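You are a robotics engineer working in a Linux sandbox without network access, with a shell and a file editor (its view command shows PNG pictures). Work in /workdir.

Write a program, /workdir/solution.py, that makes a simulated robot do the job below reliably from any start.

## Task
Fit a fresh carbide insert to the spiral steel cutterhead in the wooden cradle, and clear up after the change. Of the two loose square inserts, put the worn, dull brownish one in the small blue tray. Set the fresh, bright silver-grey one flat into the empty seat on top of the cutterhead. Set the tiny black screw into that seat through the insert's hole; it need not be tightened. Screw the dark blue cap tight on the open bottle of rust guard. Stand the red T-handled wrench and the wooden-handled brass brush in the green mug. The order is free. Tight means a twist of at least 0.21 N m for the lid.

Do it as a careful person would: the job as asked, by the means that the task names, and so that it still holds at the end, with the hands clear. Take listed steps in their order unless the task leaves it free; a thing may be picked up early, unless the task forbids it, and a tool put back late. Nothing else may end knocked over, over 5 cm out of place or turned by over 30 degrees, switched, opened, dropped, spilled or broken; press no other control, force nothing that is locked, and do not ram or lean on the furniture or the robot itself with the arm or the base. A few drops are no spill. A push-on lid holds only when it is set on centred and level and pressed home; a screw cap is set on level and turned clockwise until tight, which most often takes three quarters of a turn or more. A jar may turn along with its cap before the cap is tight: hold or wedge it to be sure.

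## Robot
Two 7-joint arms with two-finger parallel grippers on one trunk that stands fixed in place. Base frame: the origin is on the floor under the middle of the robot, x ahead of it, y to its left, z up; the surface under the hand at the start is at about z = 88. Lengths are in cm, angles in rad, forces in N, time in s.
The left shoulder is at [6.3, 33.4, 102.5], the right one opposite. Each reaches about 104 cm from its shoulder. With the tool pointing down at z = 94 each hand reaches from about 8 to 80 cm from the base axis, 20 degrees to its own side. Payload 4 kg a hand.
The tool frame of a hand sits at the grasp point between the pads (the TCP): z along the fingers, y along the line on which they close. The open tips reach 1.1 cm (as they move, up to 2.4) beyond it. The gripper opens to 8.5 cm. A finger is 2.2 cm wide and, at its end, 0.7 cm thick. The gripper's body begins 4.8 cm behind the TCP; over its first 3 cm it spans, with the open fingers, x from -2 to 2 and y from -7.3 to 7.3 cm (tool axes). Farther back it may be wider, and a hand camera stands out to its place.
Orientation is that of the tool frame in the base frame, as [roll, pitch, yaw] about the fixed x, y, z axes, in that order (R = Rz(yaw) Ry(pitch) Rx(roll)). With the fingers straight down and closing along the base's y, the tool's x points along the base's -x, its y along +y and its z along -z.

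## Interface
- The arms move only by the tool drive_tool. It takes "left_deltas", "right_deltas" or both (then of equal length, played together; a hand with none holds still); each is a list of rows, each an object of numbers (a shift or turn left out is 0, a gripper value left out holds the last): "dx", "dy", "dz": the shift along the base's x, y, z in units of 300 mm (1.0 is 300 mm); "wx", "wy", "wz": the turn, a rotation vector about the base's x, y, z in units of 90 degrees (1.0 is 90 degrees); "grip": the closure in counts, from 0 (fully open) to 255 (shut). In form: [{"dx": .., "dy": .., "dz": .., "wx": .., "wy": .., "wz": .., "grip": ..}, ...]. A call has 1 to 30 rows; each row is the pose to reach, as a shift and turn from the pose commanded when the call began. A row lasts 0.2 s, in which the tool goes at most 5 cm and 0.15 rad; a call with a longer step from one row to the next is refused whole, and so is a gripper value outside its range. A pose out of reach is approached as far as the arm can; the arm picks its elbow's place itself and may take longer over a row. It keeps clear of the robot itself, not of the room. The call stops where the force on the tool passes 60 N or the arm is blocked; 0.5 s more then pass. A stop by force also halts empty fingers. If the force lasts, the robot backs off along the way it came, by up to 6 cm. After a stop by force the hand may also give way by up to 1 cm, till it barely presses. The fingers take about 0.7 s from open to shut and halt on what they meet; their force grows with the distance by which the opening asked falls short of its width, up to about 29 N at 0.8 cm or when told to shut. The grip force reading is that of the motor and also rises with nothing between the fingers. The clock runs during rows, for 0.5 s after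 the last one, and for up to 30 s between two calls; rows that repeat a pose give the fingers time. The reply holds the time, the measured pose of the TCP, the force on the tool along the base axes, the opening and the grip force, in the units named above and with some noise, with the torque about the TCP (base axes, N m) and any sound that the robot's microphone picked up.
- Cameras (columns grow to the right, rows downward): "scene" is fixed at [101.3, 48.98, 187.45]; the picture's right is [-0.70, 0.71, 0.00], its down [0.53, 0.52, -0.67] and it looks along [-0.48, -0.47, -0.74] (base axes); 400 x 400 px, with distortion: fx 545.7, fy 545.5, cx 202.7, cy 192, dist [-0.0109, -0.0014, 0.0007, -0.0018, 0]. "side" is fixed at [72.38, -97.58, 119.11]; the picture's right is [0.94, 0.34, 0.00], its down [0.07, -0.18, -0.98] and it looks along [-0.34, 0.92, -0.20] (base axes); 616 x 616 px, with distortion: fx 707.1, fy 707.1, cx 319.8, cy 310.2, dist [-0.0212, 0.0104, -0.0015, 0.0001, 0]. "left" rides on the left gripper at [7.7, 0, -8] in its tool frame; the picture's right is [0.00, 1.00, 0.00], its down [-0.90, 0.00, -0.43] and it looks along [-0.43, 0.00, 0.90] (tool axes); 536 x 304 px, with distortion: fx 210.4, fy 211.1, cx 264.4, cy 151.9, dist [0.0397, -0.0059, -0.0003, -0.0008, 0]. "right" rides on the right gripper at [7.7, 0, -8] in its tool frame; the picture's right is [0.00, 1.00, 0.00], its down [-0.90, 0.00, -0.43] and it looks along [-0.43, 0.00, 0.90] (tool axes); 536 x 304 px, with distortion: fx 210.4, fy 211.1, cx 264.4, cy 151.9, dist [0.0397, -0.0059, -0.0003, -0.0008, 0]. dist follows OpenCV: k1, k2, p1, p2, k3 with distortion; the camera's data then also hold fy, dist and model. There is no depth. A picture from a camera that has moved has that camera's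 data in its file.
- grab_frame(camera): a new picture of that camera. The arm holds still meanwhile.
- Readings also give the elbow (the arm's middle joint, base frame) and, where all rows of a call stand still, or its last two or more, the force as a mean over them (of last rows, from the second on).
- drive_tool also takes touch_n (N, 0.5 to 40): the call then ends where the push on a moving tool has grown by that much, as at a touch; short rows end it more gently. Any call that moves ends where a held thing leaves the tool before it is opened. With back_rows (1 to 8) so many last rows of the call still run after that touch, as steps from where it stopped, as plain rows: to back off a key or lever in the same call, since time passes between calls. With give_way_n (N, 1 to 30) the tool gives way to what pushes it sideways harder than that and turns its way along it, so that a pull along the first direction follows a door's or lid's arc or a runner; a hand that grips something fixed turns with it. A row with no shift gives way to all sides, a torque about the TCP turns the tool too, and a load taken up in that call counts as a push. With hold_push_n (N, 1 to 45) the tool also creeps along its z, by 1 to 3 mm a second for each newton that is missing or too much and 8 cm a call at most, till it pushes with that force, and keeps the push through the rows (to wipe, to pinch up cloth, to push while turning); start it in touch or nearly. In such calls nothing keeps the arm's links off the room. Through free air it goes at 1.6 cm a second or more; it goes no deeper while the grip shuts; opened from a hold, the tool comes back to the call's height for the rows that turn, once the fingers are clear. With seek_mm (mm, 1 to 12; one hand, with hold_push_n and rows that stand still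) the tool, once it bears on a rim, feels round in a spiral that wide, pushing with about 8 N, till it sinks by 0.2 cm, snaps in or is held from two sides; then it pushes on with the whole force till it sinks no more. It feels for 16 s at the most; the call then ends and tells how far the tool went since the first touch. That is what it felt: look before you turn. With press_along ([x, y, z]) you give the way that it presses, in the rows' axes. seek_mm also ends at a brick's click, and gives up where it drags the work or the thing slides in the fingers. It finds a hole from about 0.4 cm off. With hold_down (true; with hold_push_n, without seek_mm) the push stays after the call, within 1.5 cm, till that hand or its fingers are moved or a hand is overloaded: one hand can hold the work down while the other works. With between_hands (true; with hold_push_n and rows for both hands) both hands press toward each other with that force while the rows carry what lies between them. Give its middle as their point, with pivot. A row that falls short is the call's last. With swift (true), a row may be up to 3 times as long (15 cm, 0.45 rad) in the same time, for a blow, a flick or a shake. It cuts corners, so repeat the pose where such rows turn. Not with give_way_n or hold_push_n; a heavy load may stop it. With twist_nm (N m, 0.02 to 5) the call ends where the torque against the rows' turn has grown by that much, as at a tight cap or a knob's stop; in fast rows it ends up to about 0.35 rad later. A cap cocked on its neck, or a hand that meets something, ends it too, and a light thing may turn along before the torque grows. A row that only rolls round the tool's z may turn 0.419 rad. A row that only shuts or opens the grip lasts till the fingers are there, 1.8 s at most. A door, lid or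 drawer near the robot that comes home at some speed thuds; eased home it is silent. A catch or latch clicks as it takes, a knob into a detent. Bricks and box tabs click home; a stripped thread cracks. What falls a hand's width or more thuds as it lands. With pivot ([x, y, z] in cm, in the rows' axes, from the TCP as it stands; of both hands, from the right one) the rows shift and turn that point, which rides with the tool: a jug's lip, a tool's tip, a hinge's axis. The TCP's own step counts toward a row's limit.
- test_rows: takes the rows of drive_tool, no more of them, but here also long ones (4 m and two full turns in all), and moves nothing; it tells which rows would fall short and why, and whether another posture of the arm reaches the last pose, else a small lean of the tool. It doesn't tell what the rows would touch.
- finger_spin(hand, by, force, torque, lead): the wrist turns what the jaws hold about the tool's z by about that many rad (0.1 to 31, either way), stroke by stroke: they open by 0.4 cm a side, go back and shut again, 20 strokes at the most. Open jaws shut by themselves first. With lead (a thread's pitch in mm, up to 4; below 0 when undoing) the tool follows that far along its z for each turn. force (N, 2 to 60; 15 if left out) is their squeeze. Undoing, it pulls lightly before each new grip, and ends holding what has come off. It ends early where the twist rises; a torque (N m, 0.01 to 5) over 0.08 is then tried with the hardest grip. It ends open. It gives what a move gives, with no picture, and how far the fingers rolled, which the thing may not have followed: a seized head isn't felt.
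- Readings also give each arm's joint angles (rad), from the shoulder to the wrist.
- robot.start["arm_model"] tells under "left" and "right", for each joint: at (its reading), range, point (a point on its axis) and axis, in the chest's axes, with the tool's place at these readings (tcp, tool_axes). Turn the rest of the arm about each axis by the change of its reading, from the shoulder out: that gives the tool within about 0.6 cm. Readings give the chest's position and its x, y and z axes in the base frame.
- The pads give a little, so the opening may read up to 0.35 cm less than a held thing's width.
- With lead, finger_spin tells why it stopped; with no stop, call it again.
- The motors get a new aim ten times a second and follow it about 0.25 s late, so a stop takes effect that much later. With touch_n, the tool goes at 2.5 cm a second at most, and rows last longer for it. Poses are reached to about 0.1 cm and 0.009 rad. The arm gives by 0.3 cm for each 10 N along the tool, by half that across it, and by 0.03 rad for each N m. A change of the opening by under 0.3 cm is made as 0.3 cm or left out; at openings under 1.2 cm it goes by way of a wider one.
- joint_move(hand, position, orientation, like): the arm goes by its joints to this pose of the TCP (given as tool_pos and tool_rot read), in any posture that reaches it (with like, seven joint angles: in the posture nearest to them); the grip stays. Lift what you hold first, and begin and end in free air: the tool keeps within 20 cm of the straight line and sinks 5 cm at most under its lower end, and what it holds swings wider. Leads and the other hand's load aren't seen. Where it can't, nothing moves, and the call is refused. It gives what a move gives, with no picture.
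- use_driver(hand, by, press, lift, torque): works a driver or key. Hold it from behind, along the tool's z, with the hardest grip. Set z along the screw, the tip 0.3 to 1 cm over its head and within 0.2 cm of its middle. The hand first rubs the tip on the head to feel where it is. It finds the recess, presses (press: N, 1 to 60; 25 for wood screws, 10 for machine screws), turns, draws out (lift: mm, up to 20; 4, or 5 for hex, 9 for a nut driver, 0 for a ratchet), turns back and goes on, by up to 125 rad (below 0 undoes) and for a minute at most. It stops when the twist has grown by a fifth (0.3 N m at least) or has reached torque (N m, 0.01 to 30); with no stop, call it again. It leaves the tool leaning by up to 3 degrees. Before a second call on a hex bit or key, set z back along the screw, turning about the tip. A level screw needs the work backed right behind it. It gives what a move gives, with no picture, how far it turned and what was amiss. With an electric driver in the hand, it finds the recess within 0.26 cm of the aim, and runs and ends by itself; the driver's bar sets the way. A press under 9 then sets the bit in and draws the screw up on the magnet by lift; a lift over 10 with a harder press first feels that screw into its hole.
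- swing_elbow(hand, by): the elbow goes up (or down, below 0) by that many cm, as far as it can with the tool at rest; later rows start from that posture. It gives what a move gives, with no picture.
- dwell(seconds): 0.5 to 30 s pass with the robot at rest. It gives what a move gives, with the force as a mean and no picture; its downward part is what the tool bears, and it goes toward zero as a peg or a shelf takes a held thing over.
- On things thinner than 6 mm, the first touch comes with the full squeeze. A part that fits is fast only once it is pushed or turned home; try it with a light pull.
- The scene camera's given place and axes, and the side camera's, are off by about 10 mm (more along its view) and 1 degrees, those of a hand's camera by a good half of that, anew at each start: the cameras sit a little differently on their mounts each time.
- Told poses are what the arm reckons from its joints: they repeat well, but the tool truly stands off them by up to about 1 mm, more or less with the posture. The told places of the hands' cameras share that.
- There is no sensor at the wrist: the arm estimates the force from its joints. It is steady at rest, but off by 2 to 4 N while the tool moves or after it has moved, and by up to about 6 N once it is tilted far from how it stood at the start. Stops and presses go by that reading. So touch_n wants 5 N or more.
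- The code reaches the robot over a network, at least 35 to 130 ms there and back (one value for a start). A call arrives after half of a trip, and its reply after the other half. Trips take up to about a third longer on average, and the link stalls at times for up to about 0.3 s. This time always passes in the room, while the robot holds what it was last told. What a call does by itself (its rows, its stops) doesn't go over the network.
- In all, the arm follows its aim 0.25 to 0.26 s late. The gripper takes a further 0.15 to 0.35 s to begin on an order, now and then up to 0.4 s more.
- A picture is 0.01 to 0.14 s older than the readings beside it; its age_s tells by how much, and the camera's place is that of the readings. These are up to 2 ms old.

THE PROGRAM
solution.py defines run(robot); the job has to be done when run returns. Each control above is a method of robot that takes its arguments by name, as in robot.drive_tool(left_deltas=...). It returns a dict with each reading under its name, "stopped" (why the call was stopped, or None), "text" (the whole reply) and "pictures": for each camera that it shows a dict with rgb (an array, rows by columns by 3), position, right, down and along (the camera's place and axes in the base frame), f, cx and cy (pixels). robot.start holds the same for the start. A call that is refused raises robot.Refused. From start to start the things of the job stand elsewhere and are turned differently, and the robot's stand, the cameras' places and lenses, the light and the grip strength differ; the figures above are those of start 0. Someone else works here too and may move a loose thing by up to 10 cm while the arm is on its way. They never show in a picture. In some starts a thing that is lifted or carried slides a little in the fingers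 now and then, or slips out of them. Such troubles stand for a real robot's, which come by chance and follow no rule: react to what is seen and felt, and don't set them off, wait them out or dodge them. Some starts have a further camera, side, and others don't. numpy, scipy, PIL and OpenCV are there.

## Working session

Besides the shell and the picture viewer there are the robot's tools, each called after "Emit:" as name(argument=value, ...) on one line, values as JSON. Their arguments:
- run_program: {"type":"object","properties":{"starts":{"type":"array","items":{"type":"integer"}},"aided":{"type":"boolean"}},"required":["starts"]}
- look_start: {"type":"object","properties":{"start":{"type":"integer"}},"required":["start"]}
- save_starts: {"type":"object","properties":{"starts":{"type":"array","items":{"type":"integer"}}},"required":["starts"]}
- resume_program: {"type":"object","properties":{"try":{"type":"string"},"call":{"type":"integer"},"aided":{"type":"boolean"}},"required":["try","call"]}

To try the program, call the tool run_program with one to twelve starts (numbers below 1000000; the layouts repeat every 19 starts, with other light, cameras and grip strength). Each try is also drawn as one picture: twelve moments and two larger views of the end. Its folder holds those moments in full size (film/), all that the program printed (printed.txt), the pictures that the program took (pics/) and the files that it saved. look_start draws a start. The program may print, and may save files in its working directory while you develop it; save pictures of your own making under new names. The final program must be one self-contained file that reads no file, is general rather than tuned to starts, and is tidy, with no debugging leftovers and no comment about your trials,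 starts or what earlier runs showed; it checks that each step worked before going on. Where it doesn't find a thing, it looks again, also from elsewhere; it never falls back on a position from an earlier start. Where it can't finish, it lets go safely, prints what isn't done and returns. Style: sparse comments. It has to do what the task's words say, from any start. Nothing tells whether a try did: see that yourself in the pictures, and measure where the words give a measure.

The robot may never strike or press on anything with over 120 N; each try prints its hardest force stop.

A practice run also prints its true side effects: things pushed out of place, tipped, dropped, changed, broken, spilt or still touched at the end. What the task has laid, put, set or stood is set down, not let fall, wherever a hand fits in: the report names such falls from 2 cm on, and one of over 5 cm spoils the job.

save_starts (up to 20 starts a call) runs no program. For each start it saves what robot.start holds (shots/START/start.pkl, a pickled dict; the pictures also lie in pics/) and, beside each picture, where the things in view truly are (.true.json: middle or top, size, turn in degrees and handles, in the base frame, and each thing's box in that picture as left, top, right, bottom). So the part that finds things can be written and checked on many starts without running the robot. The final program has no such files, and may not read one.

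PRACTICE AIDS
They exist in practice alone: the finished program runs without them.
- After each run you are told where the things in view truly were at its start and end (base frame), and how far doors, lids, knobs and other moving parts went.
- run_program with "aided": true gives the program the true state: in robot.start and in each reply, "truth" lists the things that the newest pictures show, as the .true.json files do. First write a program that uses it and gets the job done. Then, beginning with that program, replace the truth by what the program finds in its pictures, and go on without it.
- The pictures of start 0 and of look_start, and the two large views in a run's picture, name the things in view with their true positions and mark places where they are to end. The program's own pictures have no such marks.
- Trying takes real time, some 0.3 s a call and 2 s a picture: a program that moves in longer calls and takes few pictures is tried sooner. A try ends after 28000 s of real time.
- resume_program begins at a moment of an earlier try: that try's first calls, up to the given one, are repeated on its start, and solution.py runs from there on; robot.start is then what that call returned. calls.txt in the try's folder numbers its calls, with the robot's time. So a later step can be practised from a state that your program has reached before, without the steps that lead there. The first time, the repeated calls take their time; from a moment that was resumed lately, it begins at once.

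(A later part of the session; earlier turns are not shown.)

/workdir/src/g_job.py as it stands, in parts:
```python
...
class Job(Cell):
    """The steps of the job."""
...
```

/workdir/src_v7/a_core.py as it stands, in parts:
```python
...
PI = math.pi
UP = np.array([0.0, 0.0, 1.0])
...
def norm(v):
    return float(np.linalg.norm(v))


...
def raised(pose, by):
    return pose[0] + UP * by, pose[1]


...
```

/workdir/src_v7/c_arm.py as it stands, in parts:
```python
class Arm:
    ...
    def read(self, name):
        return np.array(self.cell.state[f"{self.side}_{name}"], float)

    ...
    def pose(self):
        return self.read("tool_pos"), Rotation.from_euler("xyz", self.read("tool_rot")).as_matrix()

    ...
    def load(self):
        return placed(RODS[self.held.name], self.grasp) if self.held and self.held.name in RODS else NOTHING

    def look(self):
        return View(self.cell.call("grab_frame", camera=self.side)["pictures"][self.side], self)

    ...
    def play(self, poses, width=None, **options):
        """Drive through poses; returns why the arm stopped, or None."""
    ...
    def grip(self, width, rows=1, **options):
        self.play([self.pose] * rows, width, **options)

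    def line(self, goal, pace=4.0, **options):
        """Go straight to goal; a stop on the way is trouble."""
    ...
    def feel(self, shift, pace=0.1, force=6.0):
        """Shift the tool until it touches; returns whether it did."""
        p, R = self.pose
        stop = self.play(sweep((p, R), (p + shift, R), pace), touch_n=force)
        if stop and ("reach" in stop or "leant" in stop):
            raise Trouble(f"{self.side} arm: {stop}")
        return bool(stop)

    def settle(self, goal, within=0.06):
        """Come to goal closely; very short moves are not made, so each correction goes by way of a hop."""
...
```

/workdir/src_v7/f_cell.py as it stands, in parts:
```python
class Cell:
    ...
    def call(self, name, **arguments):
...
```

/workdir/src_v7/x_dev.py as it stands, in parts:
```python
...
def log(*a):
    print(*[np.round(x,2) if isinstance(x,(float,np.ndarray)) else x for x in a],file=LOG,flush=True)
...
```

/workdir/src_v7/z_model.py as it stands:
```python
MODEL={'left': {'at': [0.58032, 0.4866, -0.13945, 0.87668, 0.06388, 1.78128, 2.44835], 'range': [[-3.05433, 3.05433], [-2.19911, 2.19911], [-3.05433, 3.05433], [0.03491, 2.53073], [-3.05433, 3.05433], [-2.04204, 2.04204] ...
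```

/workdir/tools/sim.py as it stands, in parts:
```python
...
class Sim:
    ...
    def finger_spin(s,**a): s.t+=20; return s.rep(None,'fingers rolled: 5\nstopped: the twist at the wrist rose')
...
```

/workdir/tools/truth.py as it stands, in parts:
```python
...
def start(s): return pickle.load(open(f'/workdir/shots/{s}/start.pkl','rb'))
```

```bash
cd /workdir; for r in 059_start110 060_start122 060_start125 062_start144 062_start150 062_start151 062_start149; do echo "## $r"; sed -n '/== step screw/,/== step wrench/p' runs/$r/log.txt | sed -n '/sight seat/,$p' | grep -vE "touch|step|result" | tail -7 | cut -c1-170; done
```

```text
## 059_start110
  load screw v44 share 0.91 [-0.05 -0.02  1.91] pitch -0.0 err [-0.07 -0.07  0.02] tilt 1 open 0.92 3.7
  sight seat v45 score 0.97 at [52.8 11.9] yaw -18 err [-0.1  -0.09] -0
  feel True left #168 t 363.4 [52.86 11.97 97.92] F [ 2.6  0.9 -0.6] open 0.92 2.5
   # 171 finger_spin 400.5 ['fingers rolled: 6.283', 'strokes: 5']
    squeeze 0.9 0.92 1.2 97.97
  squeezed left #173 t 403.7 [52.86 11.97 97.97] F [ 0.6  2.4 -2.1] open 0.92 1.2
  confirm screw v46 share 0.87 off [0.04 0.03] seat off [0.04 0.03] {'centre': [52.9, 12.0, 95.5], 'yaw': -140.0, 'tilt': 0, 'foot_top_z': [95.2, 95.9]}
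## 060_start122
  load screw v46 share 0.92 [-0.02 -0.04  1.87] pitch 0.0 err [-0.02  0.02 -0.03] tilt 0 open 0.92 0.7
  sight seat v47 score 0.97 at [47.9  7. ] yaw -18 err [-0.02  0.04] 0
  feel True left #174 t 347.9 [47.93  7.02 97.83] F [-1.1  3.5  3.1] open 0.92 1.4
   # 177 finger_spin 381.8 ['fingers rolled: 6.283', 'strokes: 4']
    squeeze 0.9 0.92 2.2 97.96
  squeezed left #179 t 384.9 [47.94  7.02 97.96] F [-1.   2.3  2.2] open 0.92 2.2
  confirm screw v48 share 0.96 off [ 0.02 -0.09] seat off [ 0.02 -0.09] {'centre': [48.0, 7.0, 95.5], 'yaw': -97.0, 'tilt': 0, 'foot_top_z': [95.2, 95.9]}
## 060_start125
  load screw v44 share 0.9 [-0.05 -0.02  1.91] pitch 0.0 err [ 0.01 -0.03  0.  ] tilt 1 open 0.92 3.6
  sight seat v45 score 1.00 at [47.9 16.9] yaw -18 err [-0.01 -0.06] 0
  feel True left #167 t 344.5 [47.96 17.01 97.91] F [-0.4  0.4  1.2] open 0.92 4.0
   # 170 finger_spin 370.4 ['fingers rolled: 6.283', 'strokes: 3']
    squeeze 0.9 0.95 1.9 98.03
  squeezed left #172 t 373.4 [47.91 17.   98.03] F [0.7 1.4 0.3] open 0.95 1.9
  confirm screw v46 share 0.75 off [-0.01 -0.02] seat off [-0.01 -0.02] {'centre': [47.9, 17.0, 95.5], 'yaw': 18.0, 'tilt': 0, 'foot_top_z': [95.2, 95.9]}
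## 062_start144
  load screw v39 share 0.92 [-0.01 -0.04  1.94] pitch 0.0 err [-0.13 -0.11  0.03] tilt 1 open 0.92 5.1
  sight seat v40 score 0.95 at [48. 17.] yaw -18 err [0.06 0.01] -0
  feel True left #154 t 308.9 [48.   17.01 98.01] F [-0.8  1.2  1.3] open 0.92 4.9
   # 157 finger_spin 351.0 ['fingers rolled: 6.283', 'strokes: 5']
    squeeze 0.9 0.96 2.8 98.11
  squeezed left #159 t 354.4 [47.96 16.97 98.11] F [-0.4 -0.1 -0.4] open 0.96 2.8
  confirm screw v41 share 0.88 off [0.06 0.02] seat off [0.06 0.02] {'centre': [47.9, 17.0, 95.5], 'yaw': 36.0, 'tilt': 0, 'foot_top_z': [95.2, 95.9]}
## 062_start150
  load screw v47 share 0.91 [-0.08  0.01  1.89] pitch 0.0 err [-0.04  0.01 -0.04] tilt 2 open 0.96 2.8
  sight seat v48 score 0.99 at [58. 12.] yaw -18 err [ 0.02 -0.  ] 0
  feel True left #189 t 357.4 [58.02 12.09 97.98] F [0.2 0.5 0.2] open 0.96 2.9
   # 192 finger_spin 390.0 ['fingers rolled: 6.283', 'strokes: 4']
    squeeze 0.9 0.96 2.0 98.03
  squeezed left #194 t 392.9 [57.96 12.01 98.03] F [0.6 0.1 0. ] open 0.96 2.0
  confirm screw v49 share 0.76 off [ 0.04 -0.07] seat off [ 0.04 -0.07] {'centre': [57.9, 12.0, 95.5], 'yaw': -88.0, 'tilt': 0, 'foot_top_z': [95.2, 95.9]}
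## 062_start151
  load screw v39 share 0.9 [-0.06  0.01  1.9 ] pitch -0.0 err [ 0.   -0.08 -0.04] tilt 0 open 0.92 1.2
  sight seat v40 score 0.95 at [52.9 12. ] yaw -18 err [-0.08 -0.  ] 0
  feel True right #148 t 323.6 [52.9  12.08 97.92] F [ 0.6 -0.2  0.6] open 0.97 1.4
   # 151 finger_spin 358.1 ['fingers rolled: 6.283', 'strokes: 5']
    squeeze 0.9 0.97 2.3 98.09
  squeezed right #153 t 361.2 [52.87 12.06 98.09] F [ 0.9 -0.6 -0.7] open 0.97 2.3
  confirm screw v41 share 0.74 off [ 0.03 -0.02] seat off [ 0.03 -0.02] {'centre': [52.9, 12.0, 95.5], 'yaw': -142.0, 'tilt': 0, 'foot_top_z': [95.2, 95.9]}
## 062_start149
  sight seat v42 score 0.95 at [53.   7.1] yaw -18 err [0.04 0.07] 0
  feel True left #164 t 328.2 [52.97  7.03 97.9 ] F [1.  1.9 0.8] open 0.96 2.9
   # 167 finger_spin 363.0 ['fingers rolled: 6.283', 'strokes: 4']
    squeeze 0.9 0.96 0.8 98.05
    squeeze 0.88 0.96 1.0 98.05
  squeezed left #171 t 369.7 [52.91  6.95 98.05] F [ 2.3  0.5 -0.9] open 0.96 1.0
  confirm screw v43 share 0.87 off [ 0.02 -0.05] seat off [ 0.02 -0.05] {'centre': [52.9, 7.0, 95.5], 'yaw': -27.0, 'tilt': 0, 'foot_top_z': [95.2, 95.9]}
```

```bash
cd /workdir; python - <<'E'
import glob,re,pickle,os,collections
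import numpy as np
w=lambda a:(a+108+45)%90-45
rows=[]
for d in sorted(glob.glob('runs/05[6-9]_*')+glob.glob('runs/06*')):
    L=open(d+'/log.txt').read()
    ys=[w(float(y)) for y in re.findall(r"confirm fresh .*'yaw': ([-\d.]+)",L)]
    raw,T=pickle.load(open(d+'/views.pkl','rb'))
    if 'carbide insert' not in T or not ys: continue
    e=w(T['carbide insert']['yaw'])-ys[-1]
    S=L[L.index('== step screw'):L.index('== step wrench')]
    m=re.findall(r"feel True \w+ #\d+ t [\d.]+ \[([^\]]*)\] F \[([^\]]*)\].*\n.*finger_spin.*\n(?:.*squeeze .*\n)+.*squeezed \w+ #\d+ t [\d.]+ \[([^\]]*)\].* open ([\d.]+) ([\d.]+)",S)
    fr=re.findall(r"feel True \w+ #\d+ t [\d.]+ \[([^\]]*)\]",L[L.index('== step fresh'):L.index('== step screw')])
    if not m: continue
    z=float(m[0][0].split()[2]); z2=float(m[0][2].split()[2])
    rows.append((round(z2-z,2),z,z2,e,len(m),float(m[0][4]),d[5:]))
for r in sorted(rows): print(*r,end=' | ')
E
```

```text
-0.04 97.95 97.91 1.0 1 1.1 059_start118 | 0.01 97.86 97.87 0.0 1 2.1 058_start106 | 0.03 97.93 97.96 0.0 1 2.4 056_start80 | 0.04 97.87 97.91 0.0 1 3.5 060_start124 | 0.04 97.9 97.94 0.0 1 2.7 058_start105 | 0.05 97.89 97.94 3.0 1 3.6 062_start141 | 0.05 97.92 97.97 -5.0 1 1.2 059_start110 | 0.05 97.93 97.98 1.0 1 2.0 058_start103 | 0.05 97.93 97.98 1.0 1 2.5 061_start125 | 0.05 97.98 98.03 -5.0 1 2.0 062_start150 | 0.06 97.87 97.93 0.0 1 2.9 059_start115 | 0.06 97.89 97.95 -1.0 1 3.1 061_start132 | 0.06 97.93 97.99 -1.0 1 0.9 059_start116 | 0.06 97.93 97.99 0.0 1 2.2 057_start87 | 0.07 97.83 97.9 0.0 1 0.9 059_start106 | 0.07 97.87 97.94 0.0 1 1.0 060_start121 | 0.07 97.95 98.02 0.0 1 2.7 057_start84 | 0.08 97.89 97.97 0.0 1 1.4 058_start100 | 0.08 97.9 97.98 3.0 1 2.1 062_start143 | 0.08 97.92 98.0 0.0 1 3.9 061_start137 | 0.09 97.88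 97.97 0.0 1 3.9 058_start99 | 0.09 97.89 97.98 0.0 1 3.9 061_start139 | 0.09 97.91 98.0 0.0 1 1.1 057_start83 | 0.09 97.91 98.0 0.0 1 2.6 056_start74 | 0.09 97.98 98.07 0.0 1 1.0 057_start90 | 0.1 97.9 98.0 0.0 1 1.0 061_start133 | 0.1 97.93 98.03 -1.0 1 0.8 059_start101 | 0.1 97.93 98.03 0.0 1 2.2 059_start112 | 0.1 98.0 98.1 0.0 1 0.9 057_start86 | 0.1 98.01 98.11 -5.0 1 2.8 062_start144 | 0.11 97.99 98.1 0.0 1 1.0 057_start92 | 0.12 97.86 97.98 0.0 1 1.5 056_start72 | 0.12 97.89 98.01 0.0 1 2.7 057_start89 | 0.12 97.89 98.01 0.0 1 4.0 056_start76 | 0.12 97.91 98.03 -6.0 1 1.9 060_start125 | 0.12 97.92 98.04 0.0 1 2.1 062_start148 | 0.13 97.78 97.91 0.0 1 0.7 061_start134 | 0.13 97.8 97.93 -1.0 1 1.7 058_start101 | 0.13 97.83 97.96 -5.0 1 2.2 060_start122 | 0.13 97.86 97.99 0.0 1 1.8 060_start119 | 0.13 97.87 98.0 0.0 1 2.7 060_start130 | 0.13 97.88 98.01 -1.0 1 2.1 057_start88 | 0.13 97.89 98.02 0.0 1 1.4 058_start104 | 0.13 97.9 98.03 0.0 1 1.4 060_start123 | 0.13 97.9 98.03 0.0 1 1.5 060_start129 | 0.13 97.9 98.03 0.0 1 1.8 058_start98 | 0.13 97.92 98.05 0.0 1 2.4 057_start82 | 0.13 97.93 98.06 1.0 1 3.8 062_start142 | 0.13 97.95 98.08 0.0 1 1.4 056_start71 | 0.14 97.88 98.02 -1.0 1 1.3 059_start104 | 0.14 97.9 98.04 0.0 1 0.8 060_start127 | 0.14 97.91 98.05 0.0 1 1.7 059_start117 | 0.14 97.92 98.06 0.0 1 0.9 058_start109 | 0.14 97.93 98.07 0.0 1 1.7 060_start126 | 0.14 98.0 98.14 0.0 1 1.9 059_start114 | 0.15 97.87 98.02 0.0 1 1.0 058_start107 | 0.15 97.9 98.05 0.0 1 1.0 062_start149 | 0.15 97.9 98.05 0.0 1 1.7 061_start128 | 0.15 97.93 98.08 0.0 1 2.7 062_start147 | 0.15 97.96 98.11 0.0 1 0.6 058_start108 | 0.16 97.97 98.13 0.0 1 2.4 056_start73 | 0.16 97.99 98.15 0.0 1 2.4 057_start91 | 0.17 97.89 98.06 0.0 1 1.0 062_start146 | 0.17 97.9 98.07 0.0 1 3.0 060_start128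 | 0.17 97.92 98.09 0.0 1 2.3 062_start151 | 0.18 97.86 98.04 0.0 1 0.9 056_start81 | 0.18 97.89 98.07 0.0 1 2.1 062_start140 | 0.18 97.93 98.11 0.0 1 1.3 056_start78 | 0.19 97.9 98.09 0.0 1 1.0 062_start145 | 0.2 97.89 98.09 0.0 1 4.9 061_start136 | 0.21 97.9 98.11 0.0 1 3.1 059_start111 | 0.21 97.94 98.15 0.0 1 3.6 056_start79 | 0.22 97.9 98.12 -1.0 1 1.3 061_start131 | 0.23 97.82 98.05 0.0 1 1.1 056_start75 | 0.23 97.85 98.08 -1.0 1 3.2 059_start113 | 0.23 97.87 98.1 0.0 1 2.1 061_start138 | 0.23 97.89 98.12 0.0 1 2.7 060_start120 | 0.24 97.89 98.13 -1.0 1 1.8 061_start135 | 0.26 97.88 98.14 0.0 1 0.8 056_start77 | 0.41 97.85 98.26 0.0 1 0.0 061_start130 | 0.41 97.87 98.28 0.0 1 0.1 056_start70 | 0.42 97.88 98.3 0.0 1 0.1 058_start102 | 0.49 97.88 98.37 0.0 1 0.1 057_start85 | 0.66 97.9 98.56 0.0 1 0.1 057_start97 | 
```

```bash
cd /workdir; grep -n "squeeze \|squeezed\|finger_spin" runs/061_start130/log.txt | tail -5; grep -n "squeeze \|squeezed\|finger_spin" runs/057_start97/log.txt | tail -6;  grep -n "finger_spin" -B3 runs/062_start150/log.txt | tail -5; cat > src/z_exp5.py <<'E'
def run(robot):
    robot.start['arm_model']=MODEL
    robot.start['pictures']={s:robot.grab_frame(camera=s)['pictures'][s] for s in('left','right')}
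    job=Job(robot); arm=min(job.arms,key=lambda a:a.pose[0][2])
    def show(tag,r=None):
        t={x['name']:x for x in job.state.get('truth',[])}
        print(tag,arm.pose[0],arm.opening,arm.squeeze,arm.read('ft_force'),[(t[k]['centre'],t[k]['yaw']) for k in('carbide insert','insert screw') if k in t])
    felt=arm.pose; show('felt')
    arm.grip(1.5,3); show('open')
    for h in HEIGHTS:
        arm.settle(raised(felt,h),0.05); show(f'settled {h}')
        r=job.call("finger_spin", hand=arm.side, by=PI, force=4, lead=0.8); show('spun')
        arm.line(raised(felt,2.2)); arm.look(); show('seen')
        arm.grip(1.5,3)
E
cp src/z_model.py /tmp/m.py; echo "HEIGHTS=[0.35,0.28,0.2,0.12]" > /tmp/h.py; tools/build.sh src/z_model.py /tmp/h.py src/z_exp5.py
```

```text
108:    squeeze 0.84 0.81 0.1 98.25
109:    squeeze 0.82 0.81 0.1 98.26
110:    squeeze 0.8 0.81 0.1 98.26
111:    squeeze 0.78 0.84 0.0 98.26
112:  squeezed left #195 t 419.9 [52.93  7.11 98.26] F [1.1 0.9 0.1] open 0.84 0.0
106:    squeeze 0.86 0.8 0.0 98.56
107:    squeeze 0.84 0.8 0.2 98.56
108:    squeeze 0.82 0.8 0.0 98.56
109:    squeeze 0.8 0.8 0.0 98.56
110:    squeeze 0.78 0.84 0.1 98.56
111:  squeezed left #191 t 386.8 [53.15 21.94 98.56] F [-1.2 -0.2  0.9] open 0.84 0.1
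--
108-  sight seat v48 score 0.99 at [58. 12.] yaw -18 err [ 0.02 -0.  ] 0
109-   # 189 drive_tool 357.4 ['stopped in row 10 (left hand): touch']
110-  feel True left #189 t 357.4 [58.02 12.09 97.98] F [0.2 0.5 0.2] open 0.96 2.9
111:   # 192 finger_spin 390.0 ['fingers rolled: 6.283', 'strokes: 4']
1862 solution.py
```

Emit:
resume_program(try="062_start150", call=189, aided=true)

```text
start 150: the program crashed; ended at 395 s after 12 calls; force stops 0; side effects: none; picture: runs/063_start150/film.png
truly, at the start (base frame, cm): worn carbide insert middle [39.5, 3.2, 88.1], turned 137.0 degrees; insert tray middle [48.6, -11.0, 88.8], turned 66.0 degrees; carbide insert middle [52.3, -31.6, 88.1], turned -131.0 degrees; top insert seat top [57.9, 12.0, 95.2], turned -108.0 degrees; insert screw middle [29.6, 13.8, 88.4], turned -162.0 degrees; rust guard bottle middle [39.6, -33.2, 96.1], turned -13.0 degrees; star wrench middle [78.6, -17.7, 88.9], turned 146.0 degrees; mug top [32.1, 26.1, 88.7], turned 99.0 degrees; brass brush middle [66.1, 11.9, 88.9], turned -87.0 degrees; lid middle [35.0, -20.0, 88.8], turned -90.0 degrees; mug middle [31.8, 27.9, 92.7], turned 99.0 degrees; polishing block middle [58.4, -21.0, 89.6], turned -5.0 degrees; helical cutterhead middle [57.9, 13.0, 92.3], turned -90.0 degrees; cutterhead cradle middle [57.9, 12.0, 90.3], turned -90.0 degrees; walnut panel middle [60.9, -34.0, 88.9], turned -90.0 degrees; sanding block middle [58.4, -50.0, 89.5], turned -5.0 degrees
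truly, at the end (base frame, cm): worn carbide insert middle [48.5, -11.0, 88.5], turned 66.0 degrees; insert tray middle [48.6, -11.0, 88.8], turned 66.0 degrees; carbide insert middle [58.0, 12.0, 95.4], turned -108.0 degrees; top insert seat top [58.0, 12.0, 95.2], turned -108.0 degrees; insert screw middle [58.0, 12.0, 95.6], turned 90.0 degrees; rust guard bottle middle [39.5, -33.3, 96.1], turned -13.0 degrees; star wrench middle [78.6, -17.7, 88.9], turned 146.0 degrees; mug top [32.1, 26.1, 88.7], turned 99.0 degrees; brass brush middle [66.1, 11.9, 88.9], turned -87.0 degrees; helical cutterhead middle [58.0, 13.0, 92.3], turned -90.0 degrees; cutterhead cradle middle [57.9, 12.0, 90.3], turned -90.0 degrees; bench dog middle [73.4, 16.9, 89.1], turned -10.0 degrees; bench dog middle [74.2, 0.9, 89.1], turned 5.0 degrees; waterstone middle [57.4, 41.0, 89.8], turned -90.0 degrees; mug middle [31.8, 27.9, 92.7], turned 99.0 degrees; lid middle [39.5, -33.3, 103.9], turned 137.0 degrees
felt [57.99 12.09 97.99] 0.96 2.6 [0.2 0.5 0.2] [([58.0, 12.0, 95.4], -108.0), ([58.0, 12.0, 95.6], -93.0)]
open [57.99 12.09 97.98] 1.51 0.0 [ 0.4  0.5 -0.5] [([58.0, 12.0, 95.4], -108.0), ([57.9, 12.0, 95.6], -93.0)]
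settled 0.35 [58.01 12.08 98.37] 1.51 0.0 [0.7 0.  0.4] [([58.0, 12.0, 95.4], -108.0), ([57.9, 12.0, 95.6], -93.0)]
spun [58.02 12.08 98.48] 0.0 17.2 [ 0.  -0.3 -0.9] [([58.0, 12.0, 95.4], -108.0), ([57.9, 12.0, 95.6], -91.0)]
seen [ 57.99  12.07 100.22] 0.0 16.6 [ 0.9  0.5 -0.9] [([58.0, 12.0, 95.4], -108.0), ([57.9, 12.0, 95.6], -91.0)]
settled 0.28 [57.99 12.08 98.24] 1.48 0.1 [1.1 0.2 0.7] [([58.0, 12.0, 95.4], -108.0), ([57.9, 12.0, 95.6], -91.0)]
spun [57.93 11.98 98.14] 1.24 0.0 [ 0.1  0.2 -1.3] [([58.0, 12.0, 95.4], -108.0), ([58.0, 12.0, 95.6], 90.0)]
Traceback (most recent call last):
  File "solution.py", line 1861, in run
    arm.line(raised(felt,2.2)); arm.look(); show('seen')
    ~~~~~~~~^^^^^^^^^^^^^^^^^^
  File "solution.py", line 407, in line
    raise Trouble(f"{self.side} arm: {stop}")
<run_path>.Trouble: left arm: out of reach
```

```bash
cd /workdir; cat > src/z_exp5.py <<'E'
def run(robot):
    robot.start['arm_model']=MODEL
    robot.start['pictures']={s:robot.grab_frame(camera=s)['pictures'][s] for s in('left','right')}
    job=Job(robot); arm=min(job.arms,key=lambda a:a.pose[0][2])
    felt=arm.pose
    arm.grip(1.5,3)
    for h in (0.2,0.2,0.2):
        goal=raised(felt,h); out=[]
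        arm.line(goal,1.0); out.append(arm.pose[0]-goal[0])
        for _ in range(5):
            arm.play([raised(goal, 0.3)] * 2 + [goal] * 2); out.append(arm.pose[0]-goal[0])
        for _ in range(4):
            arm.play([raised(goal, 0.6)] * 2 + [goal] * 3); out.append(arm.pose[0]-goal[0])
        print(' '.join('%.2f/%.2f'%(norm(o[:2]),o[2]) for o in out))
        arm.feel(-UP*0.6,force=5.0); print('felt',arm.pose[0]-felt[0])
E
tools/build.sh src/z_model.py src/z_exp5.py
```

```text
1862 solution.py
```

Emit:
resume_program(try="062_start150", call=189)

```text
start 150: the program ran to its end; ended at 407 s after 36 calls; force stops 0; side effects: cutterhead is still touched; picture: runs/064_start150/film.png
truly, at the start (base frame, cm): worn carbide insert middle [39.5, 3.2, 88.1], turned 137.0 degrees; insert tray middle [48.6, -11.0, 88.8], turned 66.0 degrees; carbide insert middle [52.3, -31.6, 88.1], turned -131.0 degrees; top insert seat top [57.9, 12.0, 95.2], turned -108.0 degrees; insert screw middle [29.6, 13.8, 88.4], turned -162.0 degrees; rust guard bottle middle [39.6, -33.2, 96.1], turned -13.0 degrees; star wrench middle [78.6, -17.7, 88.9], turned 146.0 degrees; mug top [32.1, 26.1, 88.7], turned 99.0 degrees; brass brush middle [66.1, 11.9, 88.9], turned -87.0 degrees; lid middle [35.0, -20.0, 88.8], turned -90.0 degrees; mug middle [31.8, 27.9, 92.7], turned 99.0 degrees; polishing block middle [58.4, -21.0, 89.6], turned -5.0 degrees; helical cutterhead middle [57.9, 13.0, 92.3], turned -90.0 degrees; cutterhead cradle middle [57.9, 12.0, 90.3], turned -90.0 degrees; walnut panel middle [60.9, -34.0, 88.9], turned -90.0 degrees; sanding block middle [58.4, -50.0, 89.5], turned -5.0 degrees
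truly, at the end (base frame, cm): worn carbide insert middle [48.5, -11.0, 88.5], turned 66.0 degrees; insert tray middle [48.6, -11.0, 88.8], turned 66.0 degrees; carbide insert middle [58.0, 12.0, 95.4], turned -108.0 degrees; top insert seat top [58.0, 12.0, 95.2], turned -108.0 degrees; insert screw middle [58.0, 12.0, 95.6], turned -93.0 degrees; rust guard bottle middle [39.5, -33.3, 96.1], turned -13.0 degrees; star wrench middle [78.6, -17.7, 88.9], turned 146.0 degrees; mug top [32.1, 26.1, 88.7], turned 99.0 degrees; brass brush middle [66.1, 11.9, 88.9], turned -87.0 degrees; helical cutterhead middle [57.9, 13.0, 92.3], turned -90.0 degrees; cutterhead cradle middle [57.9, 12.0, 90.3], turned -90.0 degrees; bench dog middle [73.4, 16.9, 89.1], turned -10.0 degrees; bench dog middle [74.2, 0.9, 89.1], turned 5.0 degrees; waterstone middle [57.4, 41.0, 89.8], turned -90.0 degrees; mug middle [31.8, 27.9, 92.7], turned 99.0 degrees; lid middle [39.5, -33.3, 103.9], turned 137.0 degrees
0.02/0.03 0.01/-0.06 0.01/0.02 0.01/0.05 0.00/-0.05 0.00/-0.03 0.01/0.04 0.01/-0.04 0.03/0.07 0.08/-0.02
felt [ 0.04 -0.07 -0.11]
0.06/0.00 0.03/0.02 0.04/-0.06 0.04/0.00 0.01/-0.04 0.01/0.03 0.04/0.04 0.06/-0.04 0.06/0.03 0.04/-0.05
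felt [ 0.   -0.03 -0.14]
0.03/-0.24 0.08/0.02 0.03/-0.01 0.05/-0.01 0.03/0.03 0.09/-0.06 0.04/0.05 0.07/0.00 0.04/-0.02 0.03/0.03
felt [ 0.03  0.04 -0.13]
```

```bash
cd /workdir && ls && ls src tools && wc -l src/*.py && grep -n "def " src/g_job.py
```

```text
__pycache__
log.txt
old
pics
runs
shots
solution.py
src
src_v1
src_v2
src_v3
src_v4
src_v5
src_v6
src_v7
start0
tab.txt
tools
view
src:
a_core.py
b_room.py
c_arm.py
d_view.py
e_sight.py
f_cell.py
g_job.py
x_dev.py
y_truth.py
z_drop.txt
z_exp.py
z_exp2.py
z_exp3.py
z_exp4.py
z_exp5.py
z_model.py
z_p.py
z_res.py

tools:
base.py
build.sh
c1.py
c2.py
c3.py
cal.py
cal0.pkl
cal1.pkl
cam.py
d1.py
d10.py
d11.py
d12.py
d13.py
d14.py
d15.py
d16.py
d17.py
d2.py
d3.py
d4.py
d5.py
d6.py
d7.py
d8.py
d9.py
dev.py
e1.py
e2.py
e3.py
e31.py
e32.py
e33.py
e34.py
e35.py
e4.py
e5.py
ed.py
feat0.pkl
feat1.pkl
fing.py
fing0.pkl
g1.py
g2.py
g3.py
inh.py
kin.py
lg.sh
ls.py
mont.py
mounts.pkl
o1.txt
o2.txt
off.py
p1.py
res.py
s1.py
s2.py
s3.py
scr.py
screws.pkl
sh.py
sim.py
sl.sh
t1.py
t10.py
t11.py
t12.py
t13.py
t14.py
t15.py
t16.py
t17.py
t18.py
t19.py
t2.py
t20.py
t21.py
t22.py
t23.py
t24.py
t25.py
t26.py
t27.py
t28.py
t29.py
t3.py
t30.py
t31.py
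t4.py
t5.py
t6.py
t7.py
t8.py
t9.py
tab.py
truth.py
u1.py
u2.py
u3.py
u4.py
u5.py
u6.py
u7.py
u8.py
u9.py
verify.py
worn.pkl
   217 src/a_core.py
   102 src/b_room.py
   268 src/c_arm.py
   177 src/d_view.py
   312 src/e_sight.py
   218 src/f_cell.py
   552 src/g_job.py
   156 src/x_dev.py
    73 src/y_truth.py
    36 src/z_exp.py
    21 src/z_exp2.py
    10 src/z_exp3.py
     6 src/z_exp4.py
    15 src/z_exp5.py
     1 src/z_model.py
     1 src/z_p.py
    18 src/z_res.py
  2183 total
9:def rod_grasps(name, spot):
13:    def grasp(point, R, width, thick, aside=0.0, depth=0.8):
20:    def swung(roll, tilt, flip):
43:def on_end(facing):
48:def aligned(grasp):
58:    def __init__(self, robot):
62:    def goal_poses(self, name):
72:    def goal_pose(self, name, arm):
77:    def misses_at(self, pose):
80:    def access(self, arm, name, spot, pose, width):
89:    def plan_small(self, name, spot):
108:    def plan_toppled(self, name, spot):
124:    def holds(self, arm, company=False):
132:    def stand_frame(self, name, facing):
144:    def plan_stand(self, name, arm, grip):
159:    def plan_rod(self, name, spot):
177:    def plan(self, name, spot):
183:    def approach(self, name):
209:    def squeeze_lightly(self, arm, size, ask, least, **options):
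221:    def take(self, name):
260:    def let_go(self, arm, width=None):
265:    def lay_down(self, arm, spot):
278:    def relay_spot(self, arm):
311:    def fetch(self, name):
324:    def hover(self, arm, target, high):
337:    def discard_worn(self):
347:    def lower_to_seat(self, arm, ahead, aside=0.0):
362:    def seat_insert(self):
383:    def seat_screw(self):
402:    def steady_bottle(self, holder):
424:    def set_cap_on(self, arm, pose):
439:    def screw_on(self, arm, neck):
454:    def close_bottle(self):
468:    def stand(self, name):
498:    def recover(self):
515:    def attempt(self, name, step):
532:    def work(self):
550:def run(robot):
```

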